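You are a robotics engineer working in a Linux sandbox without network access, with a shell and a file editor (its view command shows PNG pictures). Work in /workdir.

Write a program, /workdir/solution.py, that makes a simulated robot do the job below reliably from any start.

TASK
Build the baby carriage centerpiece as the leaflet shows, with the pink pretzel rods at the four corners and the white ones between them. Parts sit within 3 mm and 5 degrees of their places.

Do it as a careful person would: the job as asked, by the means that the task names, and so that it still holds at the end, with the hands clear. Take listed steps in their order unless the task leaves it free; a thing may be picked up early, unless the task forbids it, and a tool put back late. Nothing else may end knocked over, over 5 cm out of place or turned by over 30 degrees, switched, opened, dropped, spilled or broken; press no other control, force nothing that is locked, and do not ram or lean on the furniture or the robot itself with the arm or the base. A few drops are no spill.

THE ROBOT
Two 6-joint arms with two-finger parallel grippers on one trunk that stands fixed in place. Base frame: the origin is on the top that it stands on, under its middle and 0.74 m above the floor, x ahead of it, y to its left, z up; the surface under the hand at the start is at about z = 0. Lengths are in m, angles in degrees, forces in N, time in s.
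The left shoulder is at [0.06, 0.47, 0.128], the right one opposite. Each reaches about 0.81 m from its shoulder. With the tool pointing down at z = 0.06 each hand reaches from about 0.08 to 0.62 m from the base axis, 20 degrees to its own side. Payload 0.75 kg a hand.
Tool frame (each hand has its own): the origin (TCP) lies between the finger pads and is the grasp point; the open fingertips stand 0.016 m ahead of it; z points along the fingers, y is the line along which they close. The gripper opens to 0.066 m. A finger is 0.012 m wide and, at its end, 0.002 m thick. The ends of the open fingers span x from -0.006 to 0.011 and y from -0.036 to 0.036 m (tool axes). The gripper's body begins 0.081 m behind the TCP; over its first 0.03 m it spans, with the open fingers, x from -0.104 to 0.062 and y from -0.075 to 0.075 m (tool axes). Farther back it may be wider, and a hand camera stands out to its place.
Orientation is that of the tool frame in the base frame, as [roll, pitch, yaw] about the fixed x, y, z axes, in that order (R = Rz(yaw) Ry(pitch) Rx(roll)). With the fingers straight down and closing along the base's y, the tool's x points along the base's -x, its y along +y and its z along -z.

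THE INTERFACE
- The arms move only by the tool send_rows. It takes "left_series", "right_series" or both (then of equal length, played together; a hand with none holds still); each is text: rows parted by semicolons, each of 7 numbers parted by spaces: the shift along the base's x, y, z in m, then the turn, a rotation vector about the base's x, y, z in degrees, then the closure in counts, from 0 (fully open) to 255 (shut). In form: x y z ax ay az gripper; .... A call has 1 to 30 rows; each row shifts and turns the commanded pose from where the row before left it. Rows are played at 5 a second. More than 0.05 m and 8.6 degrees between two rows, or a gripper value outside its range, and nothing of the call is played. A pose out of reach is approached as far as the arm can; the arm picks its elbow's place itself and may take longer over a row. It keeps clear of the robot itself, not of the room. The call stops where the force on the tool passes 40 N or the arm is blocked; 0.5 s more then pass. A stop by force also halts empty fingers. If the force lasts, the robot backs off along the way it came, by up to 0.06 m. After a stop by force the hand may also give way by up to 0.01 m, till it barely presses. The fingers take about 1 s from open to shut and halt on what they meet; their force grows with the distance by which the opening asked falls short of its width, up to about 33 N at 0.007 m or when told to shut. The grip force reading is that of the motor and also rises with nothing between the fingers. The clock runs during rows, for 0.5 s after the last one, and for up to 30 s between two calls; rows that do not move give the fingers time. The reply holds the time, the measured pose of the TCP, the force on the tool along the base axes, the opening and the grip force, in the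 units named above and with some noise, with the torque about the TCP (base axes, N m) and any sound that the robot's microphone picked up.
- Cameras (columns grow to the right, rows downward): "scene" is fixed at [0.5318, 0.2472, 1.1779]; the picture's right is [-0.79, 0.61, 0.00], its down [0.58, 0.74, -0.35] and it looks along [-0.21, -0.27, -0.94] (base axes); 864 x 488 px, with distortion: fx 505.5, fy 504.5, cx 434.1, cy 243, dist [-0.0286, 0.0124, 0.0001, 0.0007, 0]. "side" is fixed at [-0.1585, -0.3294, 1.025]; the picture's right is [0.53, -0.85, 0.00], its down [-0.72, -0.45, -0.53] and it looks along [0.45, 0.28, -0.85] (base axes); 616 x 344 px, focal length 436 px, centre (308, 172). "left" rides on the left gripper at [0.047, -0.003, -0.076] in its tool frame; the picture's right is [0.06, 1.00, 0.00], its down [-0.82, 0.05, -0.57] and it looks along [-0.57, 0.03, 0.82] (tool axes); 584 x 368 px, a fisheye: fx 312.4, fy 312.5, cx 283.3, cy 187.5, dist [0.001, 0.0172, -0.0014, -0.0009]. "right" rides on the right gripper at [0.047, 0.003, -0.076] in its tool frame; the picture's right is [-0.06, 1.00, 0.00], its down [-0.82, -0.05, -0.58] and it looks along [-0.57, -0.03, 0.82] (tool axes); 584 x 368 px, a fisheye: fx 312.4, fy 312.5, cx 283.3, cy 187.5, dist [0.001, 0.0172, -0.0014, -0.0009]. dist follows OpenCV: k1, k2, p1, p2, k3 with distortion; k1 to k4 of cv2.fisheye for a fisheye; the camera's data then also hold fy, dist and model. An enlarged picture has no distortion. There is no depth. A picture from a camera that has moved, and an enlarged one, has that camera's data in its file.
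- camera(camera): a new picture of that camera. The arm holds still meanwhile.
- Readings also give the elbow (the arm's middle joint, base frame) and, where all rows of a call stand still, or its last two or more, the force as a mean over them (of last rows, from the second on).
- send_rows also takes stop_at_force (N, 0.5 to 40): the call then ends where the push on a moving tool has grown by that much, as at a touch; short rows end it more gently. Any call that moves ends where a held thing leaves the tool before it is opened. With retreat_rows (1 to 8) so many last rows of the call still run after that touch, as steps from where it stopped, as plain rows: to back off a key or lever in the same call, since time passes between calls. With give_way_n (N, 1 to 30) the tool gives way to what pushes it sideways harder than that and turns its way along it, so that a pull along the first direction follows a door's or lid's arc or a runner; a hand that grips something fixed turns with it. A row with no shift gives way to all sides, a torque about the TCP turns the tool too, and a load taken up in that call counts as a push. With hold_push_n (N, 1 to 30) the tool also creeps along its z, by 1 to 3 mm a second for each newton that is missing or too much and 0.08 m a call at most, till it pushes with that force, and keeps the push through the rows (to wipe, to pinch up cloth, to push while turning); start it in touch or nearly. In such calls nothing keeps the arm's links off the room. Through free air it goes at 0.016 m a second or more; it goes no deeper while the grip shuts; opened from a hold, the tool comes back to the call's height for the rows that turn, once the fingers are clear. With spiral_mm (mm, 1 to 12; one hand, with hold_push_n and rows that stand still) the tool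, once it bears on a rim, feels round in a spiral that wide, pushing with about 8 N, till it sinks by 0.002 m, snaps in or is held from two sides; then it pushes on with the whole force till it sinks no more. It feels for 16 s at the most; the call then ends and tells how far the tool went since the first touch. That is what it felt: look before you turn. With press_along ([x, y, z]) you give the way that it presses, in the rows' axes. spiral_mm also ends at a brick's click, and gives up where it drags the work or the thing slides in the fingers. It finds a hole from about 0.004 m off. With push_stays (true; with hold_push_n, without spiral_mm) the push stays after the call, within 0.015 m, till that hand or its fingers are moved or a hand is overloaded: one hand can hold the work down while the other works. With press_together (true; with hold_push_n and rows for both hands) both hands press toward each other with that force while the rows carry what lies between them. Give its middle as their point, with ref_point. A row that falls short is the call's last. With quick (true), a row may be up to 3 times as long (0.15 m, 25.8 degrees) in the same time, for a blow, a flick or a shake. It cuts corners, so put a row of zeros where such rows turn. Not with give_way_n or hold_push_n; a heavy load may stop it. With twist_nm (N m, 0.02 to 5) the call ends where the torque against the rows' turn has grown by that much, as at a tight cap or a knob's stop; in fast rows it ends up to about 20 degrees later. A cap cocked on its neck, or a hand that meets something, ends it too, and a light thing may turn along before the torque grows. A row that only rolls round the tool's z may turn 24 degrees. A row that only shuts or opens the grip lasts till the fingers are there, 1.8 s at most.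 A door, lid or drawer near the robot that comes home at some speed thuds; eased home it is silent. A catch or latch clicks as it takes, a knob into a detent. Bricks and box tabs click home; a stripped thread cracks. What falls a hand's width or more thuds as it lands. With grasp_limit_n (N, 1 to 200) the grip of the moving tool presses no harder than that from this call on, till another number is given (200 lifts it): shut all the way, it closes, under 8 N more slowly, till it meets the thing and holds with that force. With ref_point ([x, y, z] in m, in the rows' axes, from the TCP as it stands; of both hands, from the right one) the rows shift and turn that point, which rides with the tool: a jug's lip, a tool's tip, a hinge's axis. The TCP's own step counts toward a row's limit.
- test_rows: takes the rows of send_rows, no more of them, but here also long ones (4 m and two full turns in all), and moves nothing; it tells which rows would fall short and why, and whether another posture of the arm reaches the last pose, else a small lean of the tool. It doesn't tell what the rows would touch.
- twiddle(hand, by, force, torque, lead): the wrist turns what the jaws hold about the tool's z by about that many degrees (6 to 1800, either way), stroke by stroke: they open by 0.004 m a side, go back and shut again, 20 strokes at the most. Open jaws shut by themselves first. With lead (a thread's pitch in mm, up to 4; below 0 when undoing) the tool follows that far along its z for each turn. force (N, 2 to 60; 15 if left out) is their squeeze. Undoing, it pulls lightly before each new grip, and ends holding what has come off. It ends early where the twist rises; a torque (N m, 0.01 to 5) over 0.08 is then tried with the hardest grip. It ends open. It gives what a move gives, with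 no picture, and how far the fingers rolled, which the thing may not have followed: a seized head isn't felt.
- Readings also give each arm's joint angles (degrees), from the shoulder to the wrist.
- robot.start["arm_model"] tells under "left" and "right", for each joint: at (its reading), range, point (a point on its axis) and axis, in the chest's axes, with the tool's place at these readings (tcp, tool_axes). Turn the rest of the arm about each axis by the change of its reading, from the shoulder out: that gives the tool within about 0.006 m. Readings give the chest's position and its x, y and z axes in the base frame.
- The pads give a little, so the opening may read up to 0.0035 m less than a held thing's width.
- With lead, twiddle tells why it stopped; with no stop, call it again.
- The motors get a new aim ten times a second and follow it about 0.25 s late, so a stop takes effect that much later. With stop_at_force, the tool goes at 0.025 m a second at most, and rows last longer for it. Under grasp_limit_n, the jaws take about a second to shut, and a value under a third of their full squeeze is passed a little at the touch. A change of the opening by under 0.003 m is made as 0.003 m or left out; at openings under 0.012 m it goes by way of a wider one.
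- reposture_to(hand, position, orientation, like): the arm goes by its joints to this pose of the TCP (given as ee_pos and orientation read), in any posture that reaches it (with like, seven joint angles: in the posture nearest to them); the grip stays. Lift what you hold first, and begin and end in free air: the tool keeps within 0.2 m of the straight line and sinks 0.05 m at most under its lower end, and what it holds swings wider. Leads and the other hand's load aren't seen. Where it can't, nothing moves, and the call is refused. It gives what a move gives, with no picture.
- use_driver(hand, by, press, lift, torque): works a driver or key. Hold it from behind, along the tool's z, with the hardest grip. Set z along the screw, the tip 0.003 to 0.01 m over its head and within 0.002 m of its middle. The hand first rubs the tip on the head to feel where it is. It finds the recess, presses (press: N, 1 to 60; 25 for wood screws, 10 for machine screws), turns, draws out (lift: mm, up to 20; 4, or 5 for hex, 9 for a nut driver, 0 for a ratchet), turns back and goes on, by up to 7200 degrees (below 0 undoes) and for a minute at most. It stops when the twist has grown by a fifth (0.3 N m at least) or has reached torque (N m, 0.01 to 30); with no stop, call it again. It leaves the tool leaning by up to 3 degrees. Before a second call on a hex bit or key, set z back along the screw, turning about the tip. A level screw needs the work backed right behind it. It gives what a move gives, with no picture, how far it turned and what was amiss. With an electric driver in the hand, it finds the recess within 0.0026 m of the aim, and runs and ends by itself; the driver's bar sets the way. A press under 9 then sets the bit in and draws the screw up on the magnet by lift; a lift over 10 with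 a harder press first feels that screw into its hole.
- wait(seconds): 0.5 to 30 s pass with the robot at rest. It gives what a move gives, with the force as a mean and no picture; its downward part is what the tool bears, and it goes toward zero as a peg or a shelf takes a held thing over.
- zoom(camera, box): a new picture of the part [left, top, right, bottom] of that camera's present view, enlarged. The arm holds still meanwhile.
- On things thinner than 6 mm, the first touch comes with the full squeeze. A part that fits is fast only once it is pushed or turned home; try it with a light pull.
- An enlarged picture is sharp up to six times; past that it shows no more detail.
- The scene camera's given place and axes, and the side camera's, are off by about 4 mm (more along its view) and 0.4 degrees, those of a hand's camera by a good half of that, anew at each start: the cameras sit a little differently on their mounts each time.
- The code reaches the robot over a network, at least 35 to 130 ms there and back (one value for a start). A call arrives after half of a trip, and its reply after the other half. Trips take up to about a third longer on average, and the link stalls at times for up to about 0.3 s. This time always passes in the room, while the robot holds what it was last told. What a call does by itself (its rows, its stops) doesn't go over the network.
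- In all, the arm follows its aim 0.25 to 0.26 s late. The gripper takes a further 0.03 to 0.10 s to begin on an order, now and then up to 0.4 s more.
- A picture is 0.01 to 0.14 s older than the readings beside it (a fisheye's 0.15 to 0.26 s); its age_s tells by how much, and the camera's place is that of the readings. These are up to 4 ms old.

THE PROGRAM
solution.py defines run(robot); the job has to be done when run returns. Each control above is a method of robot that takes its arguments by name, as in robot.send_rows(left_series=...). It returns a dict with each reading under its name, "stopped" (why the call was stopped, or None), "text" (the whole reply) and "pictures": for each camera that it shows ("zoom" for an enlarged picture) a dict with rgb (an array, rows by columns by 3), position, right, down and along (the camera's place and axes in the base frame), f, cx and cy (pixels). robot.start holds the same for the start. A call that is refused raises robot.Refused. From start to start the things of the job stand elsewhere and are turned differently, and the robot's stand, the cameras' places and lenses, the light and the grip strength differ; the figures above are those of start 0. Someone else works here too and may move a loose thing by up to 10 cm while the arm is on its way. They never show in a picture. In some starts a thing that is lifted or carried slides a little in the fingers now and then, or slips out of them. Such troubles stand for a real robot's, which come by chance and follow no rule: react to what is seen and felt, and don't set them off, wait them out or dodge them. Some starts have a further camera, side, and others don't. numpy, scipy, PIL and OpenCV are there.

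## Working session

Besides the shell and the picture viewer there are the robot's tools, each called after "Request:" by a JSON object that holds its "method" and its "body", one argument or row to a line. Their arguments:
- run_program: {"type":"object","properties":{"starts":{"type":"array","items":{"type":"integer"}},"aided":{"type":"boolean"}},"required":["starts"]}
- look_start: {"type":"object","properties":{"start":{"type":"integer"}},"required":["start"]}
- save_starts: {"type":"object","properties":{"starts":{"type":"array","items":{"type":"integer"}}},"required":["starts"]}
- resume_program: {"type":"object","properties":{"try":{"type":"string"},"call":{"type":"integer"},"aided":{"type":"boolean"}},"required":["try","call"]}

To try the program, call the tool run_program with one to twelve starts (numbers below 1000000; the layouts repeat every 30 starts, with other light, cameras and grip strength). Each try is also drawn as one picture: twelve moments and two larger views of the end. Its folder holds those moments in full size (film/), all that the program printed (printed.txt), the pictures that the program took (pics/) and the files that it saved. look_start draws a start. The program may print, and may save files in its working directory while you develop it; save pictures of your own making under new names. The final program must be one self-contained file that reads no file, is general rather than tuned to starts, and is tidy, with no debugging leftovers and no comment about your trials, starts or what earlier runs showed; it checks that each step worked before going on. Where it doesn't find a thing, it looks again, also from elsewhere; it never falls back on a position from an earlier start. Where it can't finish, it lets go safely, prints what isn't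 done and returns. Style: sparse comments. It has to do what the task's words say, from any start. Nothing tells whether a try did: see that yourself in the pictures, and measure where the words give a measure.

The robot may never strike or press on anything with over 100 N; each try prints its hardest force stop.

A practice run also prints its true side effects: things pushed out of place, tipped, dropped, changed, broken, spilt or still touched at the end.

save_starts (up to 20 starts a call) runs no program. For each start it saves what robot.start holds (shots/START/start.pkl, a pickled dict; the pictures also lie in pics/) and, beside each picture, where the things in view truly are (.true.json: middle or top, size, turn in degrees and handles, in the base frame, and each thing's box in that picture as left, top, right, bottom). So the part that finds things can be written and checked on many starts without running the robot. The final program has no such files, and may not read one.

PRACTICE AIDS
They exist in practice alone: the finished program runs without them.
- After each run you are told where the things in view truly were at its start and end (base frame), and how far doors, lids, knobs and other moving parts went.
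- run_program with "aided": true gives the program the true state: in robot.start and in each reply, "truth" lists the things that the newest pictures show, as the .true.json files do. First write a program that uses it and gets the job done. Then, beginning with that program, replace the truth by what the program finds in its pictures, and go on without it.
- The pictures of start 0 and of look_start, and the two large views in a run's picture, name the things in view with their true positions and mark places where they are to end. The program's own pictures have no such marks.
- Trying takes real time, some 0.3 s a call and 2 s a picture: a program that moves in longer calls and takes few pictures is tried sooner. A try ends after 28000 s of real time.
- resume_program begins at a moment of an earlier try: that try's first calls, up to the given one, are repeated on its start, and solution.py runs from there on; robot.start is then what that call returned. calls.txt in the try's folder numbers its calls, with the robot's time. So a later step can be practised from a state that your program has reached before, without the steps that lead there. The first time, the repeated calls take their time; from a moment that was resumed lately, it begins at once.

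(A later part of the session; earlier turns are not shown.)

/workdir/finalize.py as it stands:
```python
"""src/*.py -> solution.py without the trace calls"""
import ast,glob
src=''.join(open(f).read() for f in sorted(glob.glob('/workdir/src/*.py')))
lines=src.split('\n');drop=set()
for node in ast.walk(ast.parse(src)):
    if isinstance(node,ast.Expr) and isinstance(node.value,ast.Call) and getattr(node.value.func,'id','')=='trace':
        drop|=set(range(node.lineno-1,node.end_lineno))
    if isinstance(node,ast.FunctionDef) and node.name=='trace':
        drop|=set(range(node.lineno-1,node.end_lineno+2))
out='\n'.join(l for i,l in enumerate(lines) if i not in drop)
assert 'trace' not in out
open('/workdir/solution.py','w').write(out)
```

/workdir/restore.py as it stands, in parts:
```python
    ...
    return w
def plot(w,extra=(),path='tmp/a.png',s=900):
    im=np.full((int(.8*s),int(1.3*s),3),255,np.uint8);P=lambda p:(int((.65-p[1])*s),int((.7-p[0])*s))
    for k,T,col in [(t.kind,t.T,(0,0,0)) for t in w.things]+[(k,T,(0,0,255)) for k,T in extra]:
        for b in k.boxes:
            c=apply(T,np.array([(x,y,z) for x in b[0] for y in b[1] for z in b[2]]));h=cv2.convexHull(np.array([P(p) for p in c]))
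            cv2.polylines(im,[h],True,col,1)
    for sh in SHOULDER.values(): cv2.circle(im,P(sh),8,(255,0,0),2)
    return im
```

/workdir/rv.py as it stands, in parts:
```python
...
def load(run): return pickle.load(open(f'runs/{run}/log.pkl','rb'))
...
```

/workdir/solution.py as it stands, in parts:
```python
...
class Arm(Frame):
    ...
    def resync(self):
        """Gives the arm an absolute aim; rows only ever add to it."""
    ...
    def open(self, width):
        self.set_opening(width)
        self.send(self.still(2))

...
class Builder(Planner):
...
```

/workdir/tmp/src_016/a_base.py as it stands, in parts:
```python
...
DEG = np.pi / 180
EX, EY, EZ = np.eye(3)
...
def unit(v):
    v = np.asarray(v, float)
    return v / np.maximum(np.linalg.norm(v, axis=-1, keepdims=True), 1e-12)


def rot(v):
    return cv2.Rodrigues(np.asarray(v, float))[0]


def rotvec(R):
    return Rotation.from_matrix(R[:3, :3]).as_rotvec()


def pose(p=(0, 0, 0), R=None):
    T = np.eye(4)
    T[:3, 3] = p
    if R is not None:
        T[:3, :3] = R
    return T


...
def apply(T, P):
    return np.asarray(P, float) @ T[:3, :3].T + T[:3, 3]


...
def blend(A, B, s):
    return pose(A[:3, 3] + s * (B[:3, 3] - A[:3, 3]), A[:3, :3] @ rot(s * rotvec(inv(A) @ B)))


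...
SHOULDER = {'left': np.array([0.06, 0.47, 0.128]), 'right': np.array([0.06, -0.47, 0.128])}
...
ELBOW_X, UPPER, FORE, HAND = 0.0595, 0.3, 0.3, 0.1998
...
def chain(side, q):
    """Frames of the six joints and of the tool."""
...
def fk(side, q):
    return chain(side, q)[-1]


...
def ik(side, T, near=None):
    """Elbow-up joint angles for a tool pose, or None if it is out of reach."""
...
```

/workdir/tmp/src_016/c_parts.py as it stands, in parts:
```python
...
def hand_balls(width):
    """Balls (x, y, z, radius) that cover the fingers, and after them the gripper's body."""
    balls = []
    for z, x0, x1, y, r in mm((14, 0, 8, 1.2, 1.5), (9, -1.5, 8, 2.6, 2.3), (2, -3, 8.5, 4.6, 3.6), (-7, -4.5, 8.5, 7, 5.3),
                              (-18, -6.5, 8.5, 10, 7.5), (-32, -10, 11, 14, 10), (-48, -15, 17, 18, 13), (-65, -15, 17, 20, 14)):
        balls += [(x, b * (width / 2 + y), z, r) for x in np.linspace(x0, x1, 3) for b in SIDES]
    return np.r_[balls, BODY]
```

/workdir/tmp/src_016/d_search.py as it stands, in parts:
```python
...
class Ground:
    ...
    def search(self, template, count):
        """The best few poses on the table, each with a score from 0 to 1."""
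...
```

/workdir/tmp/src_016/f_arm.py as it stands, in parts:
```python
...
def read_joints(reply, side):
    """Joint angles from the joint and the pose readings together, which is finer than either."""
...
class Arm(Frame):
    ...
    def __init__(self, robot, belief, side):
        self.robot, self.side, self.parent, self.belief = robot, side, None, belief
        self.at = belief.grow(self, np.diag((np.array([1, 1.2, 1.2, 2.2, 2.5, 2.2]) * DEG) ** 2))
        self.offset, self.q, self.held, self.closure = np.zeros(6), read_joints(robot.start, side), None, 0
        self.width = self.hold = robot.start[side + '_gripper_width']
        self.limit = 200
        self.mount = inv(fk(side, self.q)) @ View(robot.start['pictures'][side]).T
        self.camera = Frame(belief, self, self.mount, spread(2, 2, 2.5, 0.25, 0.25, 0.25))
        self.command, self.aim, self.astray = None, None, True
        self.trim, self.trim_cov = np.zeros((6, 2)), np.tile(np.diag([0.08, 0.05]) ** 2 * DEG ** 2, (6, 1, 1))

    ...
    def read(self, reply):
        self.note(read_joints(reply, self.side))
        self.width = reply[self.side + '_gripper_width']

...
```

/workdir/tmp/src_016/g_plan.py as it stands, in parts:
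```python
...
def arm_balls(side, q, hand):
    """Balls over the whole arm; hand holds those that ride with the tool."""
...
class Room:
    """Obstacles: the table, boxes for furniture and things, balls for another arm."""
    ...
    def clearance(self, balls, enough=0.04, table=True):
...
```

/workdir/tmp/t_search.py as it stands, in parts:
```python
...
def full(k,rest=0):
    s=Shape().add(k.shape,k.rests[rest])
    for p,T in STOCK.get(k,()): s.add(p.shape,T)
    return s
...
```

```bash
cd /workdir && cat > tmp/t46.py <<'E'
from state import *
import glob,re
for d in sorted(glob.glob('runs/01[2-6]_start*')):
    run=d[5:]
    try: L=load(run)
    except Exception: continue
    o=[]
    for e in L:
        if e[0]=='call' and 'out of reach' in e[4].get('text',''):
            l=[l for l in e[4]['text'].split('\n') if 'out of reach' in l][0];side=l.split()[0]
            o.append((e[1],side[0],re.search(r'\(row \d+: ([^;(]*)',l).group(1)[-22:],np.array(e[4][side+'_joint angles'])[[0,1,3,4,5,6]].round().astype(int).tolist()))
    if o: print(run,len(o),o[:3])
q=np.array([-18,-18,150,20,70,-120.5])*DEG
B=arm_balls('right',q,hand_balls(.017))
r=Room([])
c=[r.clearance(b[None],1,False) for b in B[:-7]];i=np.argmin(c);print(c[i],hand_balls(.017)[i],B[i])
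fr=chain('right',q);print([f[:3,3].round(3) for f in fr])
E
./py tmp/t46.py
```

```text
016_start13 2 [(732, 'r', " meet the robot's body", [-18, -18, 150, 20, 70, -120]), (733, 'r', " meet the robot's body", [-18, -18, 149, 19, 72, -121])]
016_start18 77 [(907, 'r', " meet the robot's body", [121, 6, 90, -38, 106, 42]), (916, 'r', 'joint 5 at its end ', [7, -5, 85, -8, 125, 1]), (919, 'r', 'joint 5 at its end ', [9, -4, 82, -11, 125, 0])]
016_start35 126 [(420, 'l', " meet the robot's body", [88, 30, 98, -60, 52, -67]), (421, 'l', " meet the robot's body", [88, 30, 98, -60, 52, -67]), (423, 'l', " meet the robot's body", [88, 30, 98, -60, 52, -67])]
0.006800335229582118 [ 0.    0.05 -0.1   0.03] [ 0.16 -0.5   0.16  0.03]
[array([ 0.06, -0.47,  0.13]), array([ 0.06, -0.47,  0.13]), array([ 0.03, -0.46,  0.43]), array([ 0.17, -0.51,  0.3 ]), array([ 0.24, -0.53,  0.23]), array([ 0.21, -0.48,  0.14]), array([ 0.19, -0.45,  0.05])]
```

```bash
cd /workdir && cat > tmp/t47.py <<'E'
from state import *
import re
for run in ('016_start18','016_start35'):
    L=load(run);last=-9;k=0
    for e in L:
        if e[0]=='call' and "robot's body" in e[4].get('text',''):
            r=e[4];l=[l for l in r['text'].split('\n') if 'out of reach' in l][0];side=l.split()[0];oth='left' if side=='right' else 'right'
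            if e[1]-last>12 and k<7:
                k+=1
                q={s:read_joints(r,s) for s in SHOULDER}
                B={s:arm_balls(s,q[s],hand_balls(r[s+'_gripper_width'])) for s in q}
                F=Room([]);c=[F.clearance(b[None],1,False) for b in B[side]];i=np.argmin(c)
                D=cdist(B[side][:,:3],B[oth][:,:3])-B[side][:,3:]-B[oth][:,3];j=np.unravel_index(D.argmin(),D.shape)
                print(run,e[1],side,l[l.index('('):][-62:],'| furn',round(c[i],3),B[side][i].round(2),'| other',round(D.min(),3),B[side][j[0]].round(2),B[oth][j[1]].round(2),j,len(B[side]))
            last=e[1]
E
./py tmp/t47.py; sed -n '/^276 /,/^800 /p' runs/016_start35/trace.txt | grep -E "peck|vantage|TROUBLE|JUMPED" | awk '{printf "%s %s %s %s %s | ", $1,$3,$4,$5,$6}' | cut -c1-2500
```

```text
016_start18 907 right would meet the robot's body; short by 0.006 m and 0.0 degrees) | furn 0.008 [-0.06 -0.06  0.33  0.03] | other 0.373 [ 0.03 -0.14  0.26  0.  ] [0.37 0.01 0.19 0.  ] (np.int64(1), np.int64(4)) 73
016_start35 420 left would meet the robot's body; short by 0.007 m and 1.0 degrees) | furn -0.004 [0.07 0.03 0.18 0.04] | other 0.408 [ 0.13 -0.04  0.11  0.03] [ 0.16 -0.43  0.33  0.01] (np.int64(57), np.int64(34)) 73
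288 vantage right [-0.07 -0.25 | 306 peck 0 -1.62  | 313 peck 1 -1.24  | 321 peck 2 -1.51  | 332 peck 3 -0.89  | 333 vantage right [-0.07 -0.25 | 347 peck 4 -0.9  | 354 peck 5 -0.93  | 360 peck 6 -1.25  | 370 peck 7 -0.96  | 371 vantage right [-0.18 -0.1 | 386 peck 8 -1.42  | 393 peck 9 -1.82  | 402 peck 10 -0.8  | 413 peck 11 -1.39  | 414 vantage right [-0. -0.21 | 427 peck 12 17.9  | 432 peck 13 18.04  | 443 peck 14 18.28  | 449 peck 15 18.15  | 449 TROUBLE the wheel does | 449 vantage right [-0.07 -0.25 | 457 JUMPED    | 473 peck 0 23.67  | 489 peck 1 24.59  | 505 peck 2 26.32  | 521 peck 3 27.31  | 521 vantage right [-0.06 -0.25 | 543 peck 4 27.37  | 559 peck 5 27.48  | 575 peck 6 28.43  | 591 peck 7 28.36  | 591 vantage right [-0.06 -0.25 | 614 JUMPED    | 614 peck 8 30.11  | 630 peck 9 29.75  | 646 peck 10 30.79  | 662 peck 11 30.02  | 662 vantage right [-0.18 -0.1 | 685 peck 12 30.16  | 701 peck 13 30.36  | 715 TROUBLE the chassis is | 722 vantage right [-0.07 -0.25 | 747 peck 0 -1.02  | 762 peck 1 0.26  | 774 JUMPED    | 776 TROUBLE the wheel slipped | 778 vantage left [-0.09 -0.09 | 781 vantage right [ 0.07 | 783 vantage left [0.03 0.12 | 786 vantage right [ 0.07 | 794 vantage left [-0.07 0.27 | 798 TROUBLE the wheel cannot | 801 TROUBLE the wheel lies | 817 vantage right [-0.07 -0.25 | 838 JUMPED    | 841 peck 0 2.28  | 853 JUMPED    | 856 peck 1 1.76  | 871 peck 2 -3.46  | 894 vantage right [-0.13 -0.23 | 919 peck 0 -8.22  | 929 TROUBLE the wheel is | 961 vantage left [-0.16 -0.04 | 963 vantage right [-0.1 -0.1 | 966 vantage left [-0.16 -0.04 | 967 vantage right [-0.09 -0.1 | 984 vantage right [-0.08 -0.11 | 999 TROUBLE the wheel is | 1008 vantage left [-0.09 0.16 | 1012 TROUBLE the wheel cannot | 1016 TROUBLE the wheel is | 1023 vantage left [-0.09 0.16 | 1027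 TROUBLE the wheel cannot | 1031 TROUBLE the wheel is | 1038 vantage left [-0.09 0.16 | 1042 TROUBLE the wheel cannot | 1046 TROUBLE the wheel is | 1053 vantage left [-0.09 0.16 | 1058 TROUBLE the wheel cannot | 1062 TROUBLE the wheel is | 1069 vantage left [-0.09 0.16 | 1074 TROUBLE the wheel cannot | 1078 TROUBLE the wheel is | 
```

```bash
cd /workdir
cat build.sh; cat tmp/x_job.py; sed -n '/^def tool_pose/,/^$/p' src/a_base.py; cat > tmp/x_self.py <<'E'
def run(robot):
    w=Builder(robot);rng=np.random.default_rng(0);out=[]
    def row(A,B):
        return ' '.join([f'{v:.4f}' for v in B[:3,3]-A[:3,3]]+[f'{v:.2f}' for v in rotvec(B[:3,:3]@A[:3,:3].T)/DEG]+['190'])
    arm=w.arms['right'];arm.resync();C=arm.command
    def test(poses,tag):
        ps=[C]+poses
        try: r=robot.test_rows(right_series=';'.join(row(a,b) for a,b in zip(ps,ps[1:])));t=r['text']
        except robot.Refused as e: t='REFUSED '+str(e)
        out.append((tag,poses,t))
        if len(out)<4: print(t)
    for k in range(420):
        b=rng.uniform(-35,70)*DEG;u=np.array([np.cos(b),np.sin(b),0])
        R=rot(np.cross(EZ,u)*rng.uniform(-22,22)*DEG)@rot(u*rng.uniform(-35,35)*DEG)@rot(EZ*(b+rng.uniform(-165,165)*DEG))@np.diag([-1,1,-1.])
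        s=SHOULDER['right']*(1,1,0)+(0,0,rng.uniform(0.01,0.06))
        A=pose(s+0.3*u+(0,0,.08),R);test([blend(C,A,.5),A,pose(s+0.3*u,R),pose(s+0.06*u,R)],'base')
    for k in range(200):
        b=rng.uniform(-100,10)*DEG;u=np.array([np.cos(b),np.sin(b),0])
        R=rot(np.cross(EZ,u)*rng.uniform(-55,10)*DEG)@rot(u*rng.uniform(-25,25)*DEG)@rot(EZ*rng.uniform(-80,170)*DEG)@np.diag([-1,1,-1.])
        z=rng.uniform(0.02,0.25)
        A=pose(0.3*u*(1,.6,0)+(0.05,0,z),R);test([blend(C,A,.5),A,pose(0.03*u+(0,0,z),R)],'pole')
    pickle.dump((C,out),open('self.pkl','wb'))
E
./build.sh tmp/x_self.py; tail -12 solution.py
```

```text
#!/bin/bash
# ./build.sh [experiment file]: dev build; ./build.sh final: clean build
cd /workdir
if [ "$1" = final ]; then python3 finalize.py; else cat src/*.py tmp/devhead.py $1 > solution.py; fi
python3 -c "import ast;ast.parse(open('/workdir/solution.py').read())" && wc -l solution.py
def tool_pose(p, along, closing):
    z = unit(along)
    y = unit(np.asarray(closing, float) - z * np.dot(closing, z))
    return pose(p, np.c_[np.cross(y, z), y, z])

2447 solution.py
        if len(out)<4: print(t)
    for k in range(420):
        b=rng.uniform(-35,70)*DEG;u=np.array([np.cos(b),np.sin(b),0])
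        R=rot(np.cross(EZ,u)*rng.uniform(-22,22)*DEG)@rot(u*rng.uniform(-35,35)*DEG)@rot(EZ*(b+rng.uniform(-165,165)*DEG))@np.diag([-1,1,-1.])
        s=SHOULDER['right']*(1,1,0)+(0,0,rng.uniform(0.01,0.06))
        A=pose(s+0.3*u+(0,0,.08),R);test([blend(C,A,.5),A,pose(s+0.3*u,R),pose(s+0.06*u,R)],'base')
    for k in range(200):
        b=rng.uniform(-100,10)*DEG;u=np.array([np.cos(b),np.sin(b),0])
        R=rot(np.cross(EZ,u)*rng.uniform(-55,10)*DEG)@rot(u*rng.uniform(-25,25)*DEG)@rot(EZ*rng.uniform(-80,170)*DEG)@np.diag([-1,1,-1.])
        z=rng.uniform(0.02,0.25)
        A=pose(0.3*u*(1,.6,0)+(0.05,0,z),R);test([blend(C,A,.5),A,pose(0.03*u+(0,0,z),R)],'pole')
    pickle.dump((C,out),open('self.pkl','wb'))
```

Request:
{"method": "run_program", "body": {
  "starts": [13]
}}

```text
start 13: the program crashed; ended at 1 s after 1 calls; force stops 0; side effects: none; picture: runs/017_start13/film.png
truly, at the start (base frame, m): carriage chassis middle [0.215, -0.028, 0.056], turned 175.0 degrees; long side panel middle [0.381, 0.24, 0.035], turned -112.0 degrees; short end panel middle [0.351, 0.306, 0.035], turned -112.0 degrees; long side panel middle [0.43, 0.221, 0.035], turned -112.0 degrees; short end panel middle [0.314, 0.213, 0.035], turned -112.0 degrees; carriage wheel middle [0.261, 0.336, 0.035], turned -112.0 degrees; carriage wheel middle [0.228, 0.253, 0.035], turned -112.0 degrees; carriage wheel middle [0.303, 0.32, 0.035], turned -112.0 degrees; carriage wheel middle [0.27, 0.236, 0.035], turned -112.0 degrees; carriage deck middle [0.507, -0.33, 0.026], turned 14.0 degrees; carriage hood middle [0.384, -0.115, 0.03], turned -85.0 degrees; carriage handle middle [0.211, -0.434, 0.019], turned 97.0 degrees; heart sign middle [0.344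, -0.326, 0.113], turned -96.0 degrees; pink pretzel rod middle [0.249, -0.286, 0.073], turned -96.0 degrees; white pretzel rod middle [0.293, -0.29, 0.073], turned -96.0 degrees; pink pretzel rod middle [0.289, -0.33, 0.073], turned -96.0 degrees
truly, at the end (base frame, m): carriage chassis middle [0.215, -0.028, 0.056], turned 175.0 degrees; long side panel middle [0.381, 0.24, 0.035], turned -112.0 degrees; short end panel middle [0.351, 0.306, 0.035], turned -112.0 degrees; long side panel middle [0.43, 0.221, 0.035], turned -112.0 degrees; short end panel middle [0.314, 0.213, 0.035], turned -112.0 degrees; carriage wheel middle [0.261, 0.336, 0.035], turned -112.0 degrees; carriage wheel middle [0.228, 0.253, 0.035], turned -112.0 degrees; carriage wheel middle [0.303, 0.32, 0.035], turned -112.0 degrees; carriage wheel middle [0.27, 0.236, 0.035], turned -112.0 degrees; carriage deck middle [0.507, -0.33, 0.026], turned 14.0 degrees; carriage hood middle [0.384, -0.115, 0.03], turned -85.0 degrees; carriage handle middle [0.211, -0.434, 0.019], turned 97.0 degrees; heart sign middle [0.344, -0.326, 0.113], turned -96.0 degrees; pink pretzel rod middle [0.249, -0.286, 0.073], turned -96.0 degrees; white pretzel rod middle [0.293, -0.29, 0.073], turned -96.0 degrees; pink pretzel rod middle [0.289, -0.33, 0.073], turned -96.0 degrees
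Traceback (most recent call last):
  File "solution.py", line 2430, in run
    arm=w.arms['right'];arm.resync();C=arm.command
                        ~~~~~~~~~~^^
  File "solution.py", line 1144, in resync
    self.read(self.robot.reposture_to(hand=self.side, position=self.command[:3, 3].tolist(), orientation=angles.tolist(),
    ~~~~~~~~~^^^^^^^^^^^^^^^^^^^^^^^^^^^^^^^^^^^^^^^^^^^^^^^^^^^^^^^^^^^^^^^^^^^^^^^^^^^^^^^^^^^^^^^^^^^^^^^^^^^^^^^^^^^^
  File "solution.py", line 2418, in _read2
    LOG.append(('arm', SPY[0].n, self.side, before, self.q.copy(), None if self.aim is None else self.aim.copy(), self.held.kind.name if self.held else None))
                       ^^^^^^^^
AttributeError: 'NoneType' object has no attribute 'n'
```

```bash
cd /workdir && sed -i 's/^def run(robot):/def main(robot):/' tmp/x_self.py && ./build.sh tmp/x_self.py
```

```text
2447 solution.py
```

Request:
{"method": "run_program", "body": {
  "starts": [13]
}}

```text
start 13: the program ran to its end; ended at 63 s after 621 calls; force stops 0; side effects: none; picture: runs/018_start13/film.png
truly, at the start (base frame, m): carriage chassis middle [0.215, -0.028, 0.056], turned 175.0 degrees; long side panel middle [0.381, 0.24, 0.035], turned -112.0 degrees; short end panel middle [0.351, 0.306, 0.035], turned -112.0 degrees; long side panel middle [0.43, 0.221, 0.035], turned -112.0 degrees; short end panel middle [0.314, 0.213, 0.035], turned -112.0 degrees; carriage wheel middle [0.261, 0.336, 0.035], turned -112.0 degrees; carriage wheel middle [0.228, 0.253, 0.035], turned -112.0 degrees; carriage wheel middle [0.303, 0.32, 0.035], turned -112.0 degrees; carriage wheel middle [0.27, 0.236, 0.035], turned -112.0 degrees; carriage deck middle [0.507, -0.33, 0.026], turned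 14.0 degrees; carriage hood middle [0.384, -0.115, 0.03], turned -85.0 degrees; carriage handle middle [0.211, -0.434, 0.019], turned 97.0 degrees; heart sign middle [0.344, -0.326, 0.113], turned -96.0 degrees; pink pretzel rod middle [0.249, -0.286, 0.073], turned -96.0 degrees; white pretzel rod middle [0.293, -0.29, 0.073], turned -96.0 degrees; pink pretzel rod middle [0.289, -0.33, 0.073], turned -96.0 degrees
truly, at the end (base frame, m): carriage chassis middle [0.215, -0.028, 0.056], turned 175.0 degrees; long side panel middle [0.381, 0.24, 0.035], turned -112.0 degrees; short end panel middle [0.351, 0.306, 0.035], turned -112.0 degrees; long side panel middle [0.43, 0.221, 0.035], turned -112.0 degrees; short end panel middle [0.314, 0.213, 0.035], turned -112.0 degrees; carriage wheel middle [0.261, 0.336, 0.035], turned -112.0 degrees; carriage wheel middle [0.228, 0.253, 0.035], turned -112.0 degrees; carriage wheel middle [0.303, 0.32, 0.035], turned -112.0 degrees; carriage wheel middle [0.27, 0.236, 0.035], turned -112.0 degrees; carriage deck middle [0.507, -0.33, 0.026], turned 14.0 degrees; carriage hood middle [0.384, -0.115, 0.03], turned -85.0 degrees; carriage handle middle [0.211, -0.434, 0.019], turned 97.0 degrees; heart sign middle [0.344, -0.326, 0.113], turned -96.0 degrees; pink pretzel rod middle [0.249, -0.286, 0.073], turned -96.0 degrees; white pretzel rod middle [0.293, -0.29, 0.073], turned -96.0 degrees; pink pretzel rod middle [0.289, -0.33, 0.073], turned -96.0 degrees
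right hand would fall short: row 2, 3, 4 (row 2: joint 6 at its end (1 is at the shoulder); short by 0.026 m and 16.0 degrees; no clear posture reaches the last pose from here)
right hand would fall short: row 4 (row 4: the arm would meet the robot's body; short by 0.063 m and 0.0 degrees; no clear posture reaches the last pose from here)
right hand would fall short: row 4 (row 4: the arm would meet the robot's body; short by 0.154 m and 0.0 degrees; no clear posture reaches the last pose from here)
real 101s cpu 1s calls 621
```

```bash
cd /workdir && cat > tmp/t48.py <<'E'
from dev import *
import re
from scipy.optimize import least_squares
C,out=pickle.load(open('runs/018_start13/self.pkl','rb'))
D={'base':[],'pole':[]}
for tag,poses,t in out:
    m=re.search(r"short: row (\d) \(row \d: the arm would meet the robot's body; short by ([\d.]+) m",t)
    if m and int(m.group(1))==len(poses):
        A,B=poses[-2:];T=pose(unit(A[:3,3]-B[:3,3])*float(m.group(2)))@B
        q=ik('right',T)
        if q is not None: D[tag].append(q)
pickle.dump(D,open('tmp/self_D.pkl','wb'))
F=Room([]);hb=hand_balls(.017)
for tag,Q in D.items():
    c=np.array([F.clearance(arm_balls('right',q,hb),1,False) for q in Q]);print(tag,len(Q),np.percentile(c,[0,5,25,50,75,95,100])*1000)
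    for q,v in list(zip(Q,c))[:0]: print((q/DEG).round(),round(v*1000))
    q6=np.array([q[5] for q in Q])/DEG;q1=np.array([q[0] for q in Q])/DEG;q3=np.array([q[2] for q in Q])/DEG
    for a in range(-180,180,30):
        k=(q6>=a)&(q6<a+30)
        if k.any(): print('  q6',a,k.sum(),np.percentile(c[k]*1000,[0,50,100]).round(),'q3',np.percentile(q3[k],[0,50,100]).round())
    if tag=='base':
      for a in range(-50,90,20):
        k=(q1>=a)&(q1<a+20)
        if k.any(): print('  q1',a,k.sum(),np.percentile(c[k]*1000,[0,50,100]).round())
E
./py tmp/t48.py
```

```text
base 373 [-43.96 -15.64   1.44  12.23  21.91  32.35  41.21]
  q6 -180 10 [-29.   2.  27.] q3 [145. 150. 156.]
  q6 -150 17 [-23.  13.  29.] q3 [143. 148. 159.]
  q6 -120 36 [-21.  11.  38.] q3 [142. 152. 158.]
  q6 -90 28 [-17.  11.  35.] q3 [143. 150. 159.]
  q6 -60 42 [-20.  10.  36.] q3 [143. 153. 161.]
  q6 -30 39 [-24.  13.  35.] q3 [144. 153. 164.]
  q6 0 36 [-25.   7.  37.] q3 [145. 152. 161.]
  q6 30 39 [-9. 16. 35.] q3 [142. 154. 163.]
  q6 60 48 [-23.  13.  35.] q3 [143. 153. 160.]
  q6 90 36 [-9. 16. 36.] q3 [141. 149. 160.]
  q6 120 28 [-18.  12.  41.] q3 [144. 149. 159.]
  q6 150 14 [-44.  -5.  22.] q3 [145. 153. 161.]
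  q1 -50 35 [-17.  14.  35.]
  q1 -30 50 [-23.  19.  38.]
  q1 -10 64 [-29.  20.  35.]
  q1 10 80 [-44.  11.  41.]
  q1 30 65 [-32.   9.  32.]
  q1 50 42 [-25.   4.  24.]
  q1 70 13 [-23.   7.  16.]
pole 162 [-75.16 -67.43 -56.94 -44.99 -26.28  -7.37   8.81]
  q6 -90 11 [-61. -32. -11.] q3 [ 44.  84. 106.]
  q6 -60 25 [-68. -36.   9.] q3 [ 54.  87. 116.]
  q6 -30 18 [-71. -45.  -2.] q3 [ 60.  84. 111.]
  q6 0 17 [-74. -52.  -4.] q3 [ 40.  79. 108.]
  q6 30 18 [-60. -38.   2.] q3 [ 58.  86. 104.]
  q6 60 22 [-61. -46. -11.] q3 [41. 79. 96.]
  q6 90 20 [-70. -49.  -4.] q3 [ 55.  89. 109.]
  q6 120 16 [-75. -53.  -7.] q3 [45. 79. 98.]
  q6 150 15 [-69. -48. -22.] q3 [ 61.  80. 102.]
```

```bash
cd /workdir && cat > tmp/t49.py <<'E'
from dev import *
from scipy.optimize import least_squares
D=pickle.load(open('tmp/self_D.pkl','rb'));Q=np.array(D['base']);S=SHOULDER['right']
Ts=np.array([fk('right',q) for q in Q])
hb=hand_balls(.017)
# which of my balls is nearest to the shoulder's axis / upper arm
for name in('axis','upper'):
    res=[];who=[]
    for q,T in zip(Q,Ts):
        P=apply(T,hb[:,:3]);fr=chain('right',q)
        a,b=((S*(1,1,0),S+(0,0,.03)) if name=='axis' else (S,apply(fr[1],(0,0,UPPER))))
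        s=np.clip((P-a)@(b-a)/((b-a)@(b-a)),0,1);d=np.linalg.norm(P-a-s[:,None]*(b-a),axis=1)-hb[:,3]
        res.append(d.min());who.append(d.argmin())
    print(name,np.percentile(res,[0,5,25,50,75,95,100])*1000,np.bincount(who)[40:])
    if name=='axis': r0=np.array(res)
# by nearest ball
import itertools
im=np.full((600,1300,3),255,np.uint8)
for q,T,r in zip(Q,Ts,r0):
    cv2.circle(im,(int((q[5]/DEG+180)*1.7),int(600-r*4000)),2,(0,0,0),-1)
    cv2.circle(im,(int(650+(q[4]/DEG-20)*6),int(600-r*4000)),2,(0,0,255),-1)
for v in range(0,150,20): cv2.putText(im,str(v),(0,600-v*4),0,.5,(255,0,0));cv2.line(im,(0,600-v*4),(1300,600-v*4),(220,220,220))
cv2.imwrite('tmp/a.png',im)
E
rm -f tmp/a.png; ./py tmp/t49.py
```

```text
axis [ 40.06  71.74  89.19 100.98 109.38 120.86 130.5 ] [ 0  1  0  0  0  0  0  0 70  0  0  0 39 71  0  0  0 67 61 23  0 34  0  0  0  7]
upper [ 40.23  73.09  91.72 102.23 111.56 122.08 132.03] [ 0  0  0  0  0  0  0  0 68  0  0  0 40 73  0  0  0 70 57 30  0 29  5  0  0  1]
```

View /workdir/tmp/a.png

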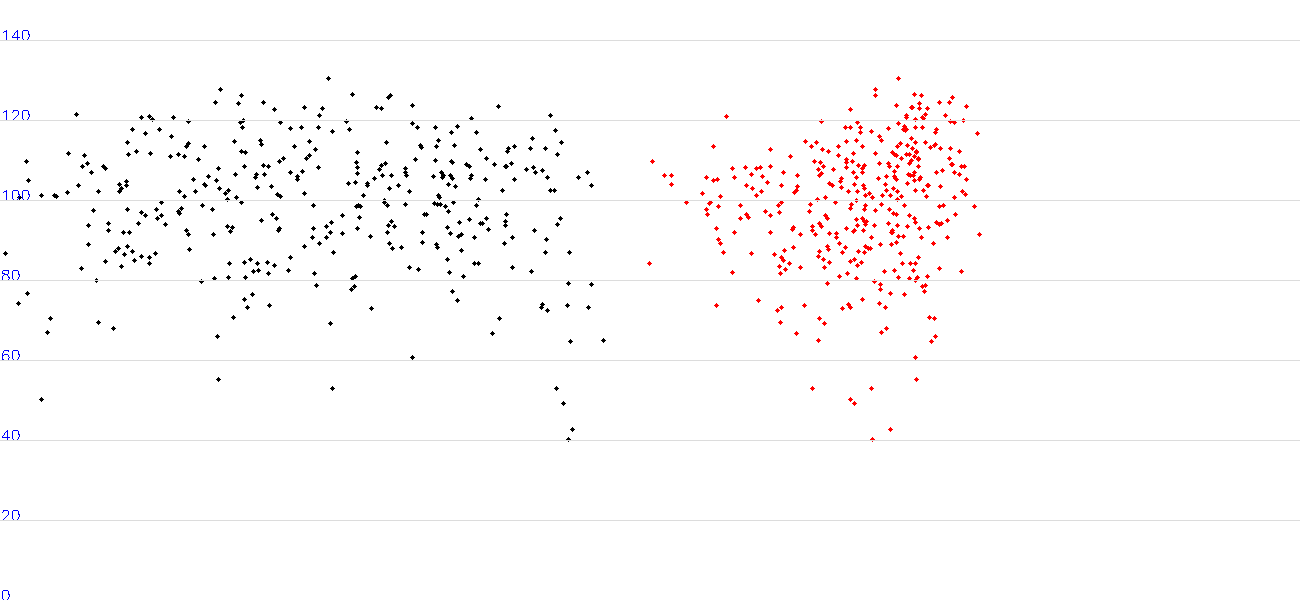

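```bash
cd /workdir && python3 - <<'E'
s=open('tmp/x_self.py').read()
s=s.replace("[blend(C,A,.5),A,pose(s+0.3*u,R),pose(s+0.06*u,R)]","[blend(C,A,.5),A]+[pose(s+(0.26-0.006*i)*u,R) for i in range(28)]")
s=s.replace("[blend(C,A,.5),A,pose(0.03*u+(0,0,z),R)]","[blend(C,A,.5),A]+[pose((0.27-0.009*i)*u+(0,0,z),R) for i in range(28)]")
s=s.replace("pose(0.3*u*(1,.6,0)+(0.05,0,z),R)","pose(0.3*u+(0,0,z),R)").replace("b=rng.uniform(-100,10)*DEG","b=rng.uniform(-70,20)*DEG").replace("range(200)","range(300)").replace('range(420)','range(600)')
open('tmp/x_self.py','w').write(s)
E
./build.sh tmp/x_self.py
```

```text
2447 solution.py
```

Request:
{"method": "run_program", "body": {
  "starts": [13]
}}

```text
start 13: the program ran to its end; ended at 91 s after 901 calls; force stops 0; side effects: none; picture: runs/019_start13/film.png
truly, at the start (base frame, m): carriage chassis middle [0.215, -0.028, 0.056], turned 175.0 degrees; long side panel middle [0.381, 0.24, 0.035], turned -112.0 degrees; short end panel middle [0.351, 0.306, 0.035], turned -112.0 degrees; long side panel middle [0.43, 0.221, 0.035], turned -112.0 degrees; short end panel middle [0.314, 0.213, 0.035], turned -112.0 degrees; carriage wheel middle [0.261, 0.336, 0.035], turned -112.0 degrees; carriage wheel middle [0.228, 0.253, 0.035], turned -112.0 degrees; carriage wheel middle [0.303, 0.32, 0.035], turned -112.0 degrees; carriage wheel middle [0.27, 0.236, 0.035], turned -112.0 degrees; carriage deck middle [0.507, -0.33, 0.026], turned 14.0 degrees; carriage hood middle [0.384, -0.115, 0.03], turned -85.0 degrees; carriage handle middle [0.211, -0.434, 0.019], turned 97.0 degrees; heart sign middle [0.344, -0.326, 0.113], turned -96.0 degrees; pink pretzel rod middle [0.249, -0.286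, 0.073], turned -96.0 degrees; white pretzel rod middle [0.293, -0.29, 0.073], turned -96.0 degrees; pink pretzel rod middle [0.289, -0.33, 0.073], turned -96.0 degrees
truly, at the end (base frame, m): carriage chassis middle [0.215, -0.028, 0.056], turned 175.0 degrees; long side panel middle [0.381, 0.24, 0.035], turned -112.0 degrees; short end panel middle [0.351, 0.306, 0.035], turned -112.0 degrees; long side panel middle [0.43, 0.221, 0.035], turned -112.0 degrees; short end panel middle [0.314, 0.213, 0.035], turned -112.0 degrees; carriage wheel middle [0.261, 0.336, 0.035], turned -112.0 degrees; carriage wheel middle [0.228, 0.253, 0.035], turned -112.0 degrees; carriage wheel middle [0.303, 0.32, 0.035], turned -112.0 degrees; carriage wheel middle [0.27, 0.236, 0.035], turned -112.0 degrees; carriage deck middle [0.507, -0.33, 0.026], turned 14.0 degrees; carriage hood middle [0.384, -0.115, 0.03], turned -85.0 degrees; carriage handle middle [0.211, -0.434, 0.019], turned 97.0 degrees; heart sign middle [0.344, -0.326, 0.113], turned -96.0 degrees; pink pretzel rod middle [0.249, -0.286, 0.073], turned -96.0 degrees; white pretzel rod middle [0.293, -0.29, 0.073], turned -96.0 degrees; pink pretzel rod middle [0.289, -0.33, 0.073], turned -96.0 degrees
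right hand would fall short: row 2, 3, 4, 5, 6, 7, 8, 9, 10, 11, 12, 13, 14, 15, 16, 17, 18, 19, 20, 21, 22, 23, 24, 25, 26, 27, 28, 29, 30 (row 2: joint 6 at its end (1 is at the shoulder); short by 0.026 m and 16.0 degrees; no clear posture reaches the last pose from here)
right hand would fall short: row 27, 28, 29, 30 (row 27: the arm would meet the robot's body; short by 0.004 m and 0.0 degrees; no clear posture reaches the last pose from here)
right hand would fall short: row 11, 12, 13, 14, 15, 16, 17, 18, 19, 20, 21, 22, 23, 24, 25, 26, 27, 28, 29, 30 (row 11: the arm would meet the robot's body; short by 0.004 m and 0.0 degrees; no clear posture reaches the last pose from here)
real 186s cpu 3s calls 901
```

```bash
cd /workdir && sed -i 's/018_start13/019_start13/; s/short: row (\\d) \\(row \\d:/short: row (\\d+)[, \\d]* \\(row \\d+:/; s/if m and int(m.group(1))==len(poses):/if m and int(m.group(1))>3:/; s/A,B=poses\[-2:\]/A,B=poses[int(m.group(1))-2:][:2]/' tmp/t48.py && ./py tmp/t48.py; rm -f tmp/a.png; ./py tmp/t49.py
```

```text
base 532 [-43.34 -15.9    1.    11.56  21.36  31.26  40.8 ]
  q6 -180 18 [-29.   5.  29.] q3 [143. 150. 161.]
  q6 -150 25 [-23.  11.  31.] q3 [143. 149. 159.]
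  q6 -120 51 [-20.  14.  38.] q3 [142. 152. 158.]
  q6 -90 49 [-17.  16.  35.] q3 [141. 151. 159.]
  q6 -60 56 [-26.  11.  35.] q3 [143. 154. 163.]
  q6 -30 58 [-24.  12.  35.] q3 [144. 153. 164.]
  q6 0 46 [-26.   5.  36.] q3 [146. 153. 164.]
  q6 30 55 [-16.  11.  34.] q3 [142. 153. 163.]
  q6 60 67 [-23.  13.  33.] q3 [143. 153. 161.]
  q6 90 48 [-14.  16.  34.] q3 [141. 150. 161.]
  q6 120 41 [-19.  10.  41.] q3 [144. 150. 159.]
  q6 150 18 [-43.  -6.  24.] q3 [145. 153. 161.]
  q1 -50 54 [-17.  13.  33.]
  q1 -30 66 [-23.  19.  38.]
  q1 -10 94 [-29.  21.  37.]
  q1 10 112 [-43.  11.  41.]
  q1 30 92 [-33.   8.  31.]
  q1 50 62 [-26.   3.  23.]
  q1 70 23 [-26.  10.  24.]
pole 231 [-76.47 -66.87 -53.82 -44.3  -29.9  -10.81   0.99]
  q6 -90 11 [-50. -43. -17.] q3 [ 49.  82. 105.]
  q6 -60 25 [-76. -42.   1.] q3 [ 48.  85. 116.]
  q6 -30 28 [-66. -45.  -1.] q3 [ 51.  81. 113.]
  q6 0 30 [-71. -44.  -4.] q3 [ 49.  82. 116.]
  q6 30 27 [-70. -43. -18.] q3 [ 59.  90. 106.]
  q6 60 29 [-72. -48.  -2.] q3 [ 46.  69. 109.]
  q6 90 29 [-68. -50.  -9.] q3 [ 47.  77. 112.]
  q6 120 33 [-74. -44.  -9.] q3 [ 49.  88. 106.]
  q6 150 19 [-70. -39.  -8.] q3 [ 55.  83. 112.]
axis [ 41.02  69.77  88.88 100.53 109.39 121.06 129.62] [  1   3   0   0   0   0   0   0  85   0   0   0  63 100   0   0   0  92  93  35   0  52   1   0   0   7]
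upper [ 41.19  71.55  90.32 101.62 111.07 121.9  131.27] [  1   1   0   0   0   0   0   0  85   0   0   0  65 102   0   0   0  95  83  46   0  47   6   0   0   1]
```

View /workdir/tmp/a.png

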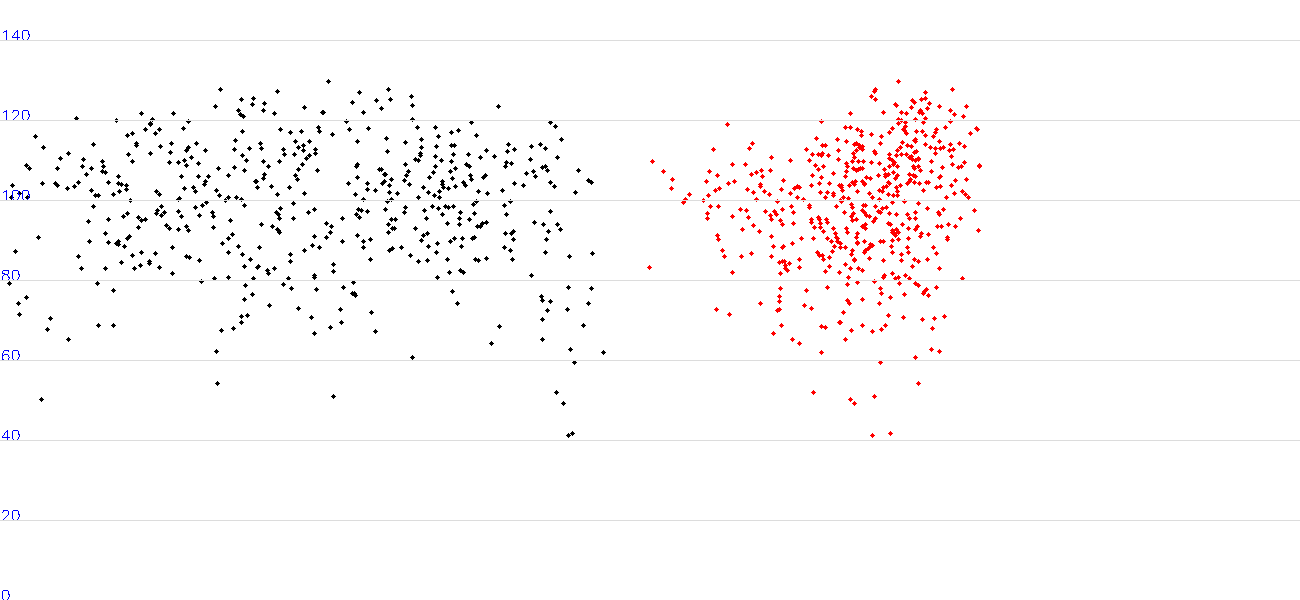

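```bash
cd /workdir && cat > tmp/t50.py <<'E'
from dev import *
D=pickle.load(open('tmp/self_D.pkl','rb'));S=SHOULDER['right'];hb=hand_balls(.017)
ims=[]
def draw(B,o,span=.3):
    im=np.full((600,600,3),255,np.uint8)
    for P in B:
        for x,z,r in P: cv2.circle(im,(int((x+o)*2000),int(600-z*2000*.999)),int(r*2000),(200,160,120),1)
    for v in range(0,300,50): cv2.putText(im,str(v),(0,600-v*2),0,.5,(0,0,255));cv2.putText(im,str(v-int(o*1000)),(v*2,590),0,.5,(0,0,255))
    return im
B=[]
for q in D['base']:
    P=apply(fk('right',q),hb[:,:3])-S*(1,1,0);B.append(np.c_[np.hypot(P[:,0],P[:,1]),P[:,2],hb[:,3]])
ims.append(draw(B,0))
B=[]
for q in D['pole']:
    b=arm_balls('right',q,hb);P=b[:,:3];B.append(np.c_[np.hypot(P[:,0],P[:,1]),P[:,2]/2,b[:,3]/2]*(.5,1,1))
ims.append(draw(B,0.05))
cv2.imwrite('tmp/a.png',np.hstack(ims))
Q=np.array(D['pole']);T=np.array([fk('right',q) for q in Q])
for z in np.arange(.02,.25,.04):
    k=(T[:,2,3]>z)&(T[:,2,3]<z+.04);print(round(z,2),k.sum(),np.percentile(np.hypot(T[k,0,3],T[k,1,3]),[0,25,50,75,100]).round(3))
E
rm -f tmp/a.png; ./py tmp/t50.py
```

```text
0.02 47 [0.06 0.09 0.11 0.14 0.22]
0.06 41 [0.06 0.09 0.12 0.15 0.2 ]
0.1 50 [0.03 0.06 0.09 0.12 0.19]
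0.14 47 [0.03 0.05 0.08 0.12 0.17]
0.18 30 [0.03 0.05 0.09 0.12 0.15]
0.22 16 [0.03 0.04 0.05 0.07 0.14]
```

View /workdir/tmp/a.png

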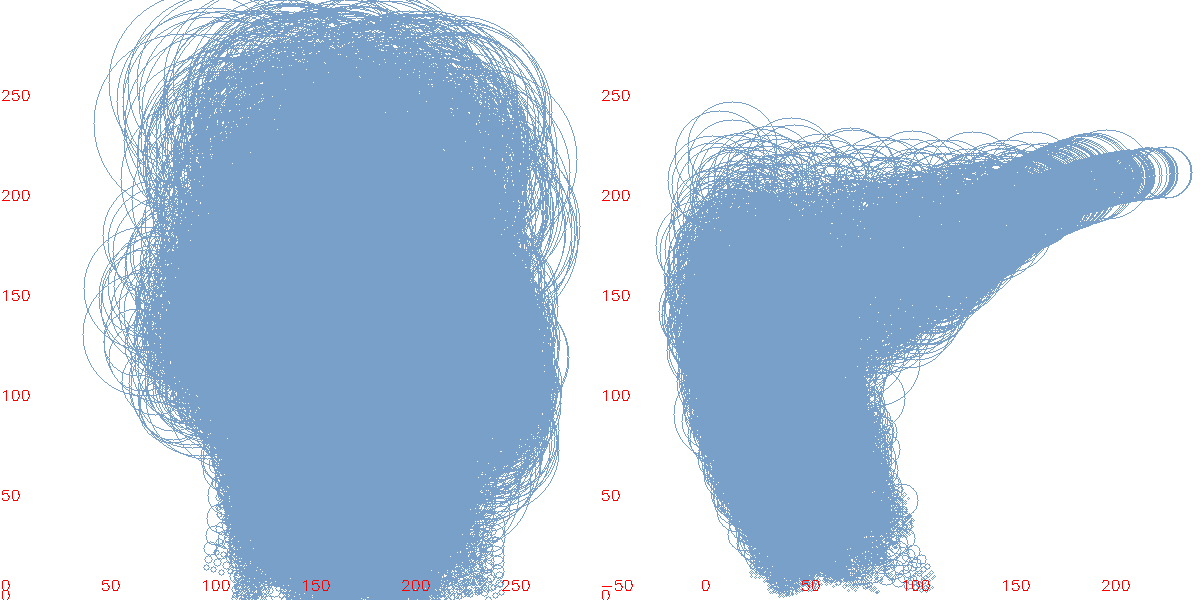

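View /workdir/start0/pics/000_scene.png

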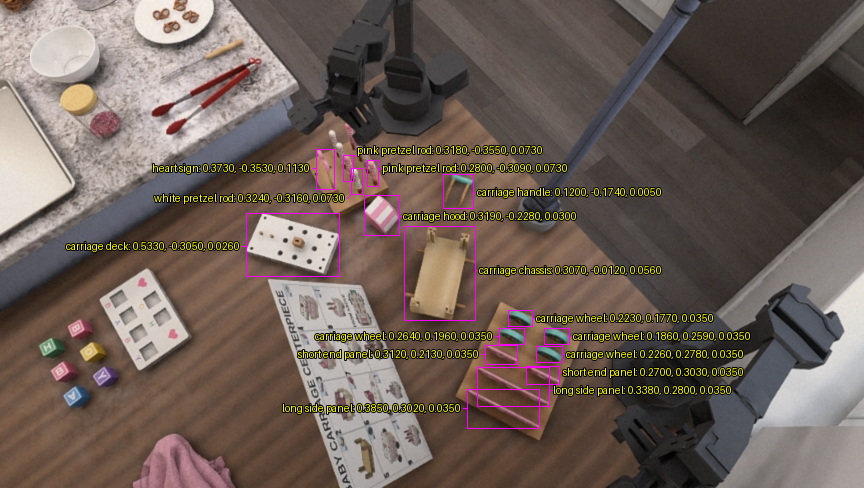

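```bash
cd /workdir && cat > tmp/t51.py <<'E'
from dev import *
D=pickle.load(open('tmp/self_D.pkl','rb'));S=SHOULDER['right']*(1,1,0)
def canvas(ox=0,oy=0,k=2000):
    im=np.full((600,450,3),255,np.uint8)
    for v in range(0,600,50):
        cv2.putText(im,str(v*2000//k-oy),(0,600-v*2),0,.4,(0,0,255));cv2.putText(im,str(v*2000//k-ox),(v*2,590),0,.4,(0,0,255))
    return im,lambda x,y:(int((x+ox/1e3)*k),int(600-(y+oy/1e3)*k))
a,P=canvas();b,Pb=canvas(0,150);c,Pc=canvas(k=1000)
for q in D['base']:
    T=fk('right',q);L=apply(T,np.outer(np.linspace(.016,-.25,12),EZ))-S
    cv2.polylines(a,[np.array([P(np.hypot(*p[:2]),p[2]) for p in L])],False,(120,120,120),1)
    cv2.circle(b,Pb(*(T[:2,3]-S[:2])),2,(0,0,0),-1);cv2.circle(b,Pb(*(apply(T,(0,0,-.1))[:2]-S[:2])),2,(0,0,255),-1)
for q in D['pole']:
    fr=chain('right',q);L=np.r_[apply(fr[-1],np.outer(np.linspace(.016,-.25,12),EZ)),np.linspace(fr[4][:3,3],fr[2][:3,3],9)]
    cv2.polylines(c,[np.array([Pc(np.hypot(*p[:2]),p[2]) for p in L])],False,(120,120,120),1)
cv2.imwrite('tmp/a.png',np.hstack([a,b,c]));print(HAND)
E
rm -f tmp/a.png; ./py tmp/t51.py
```

```text
0.1998
```

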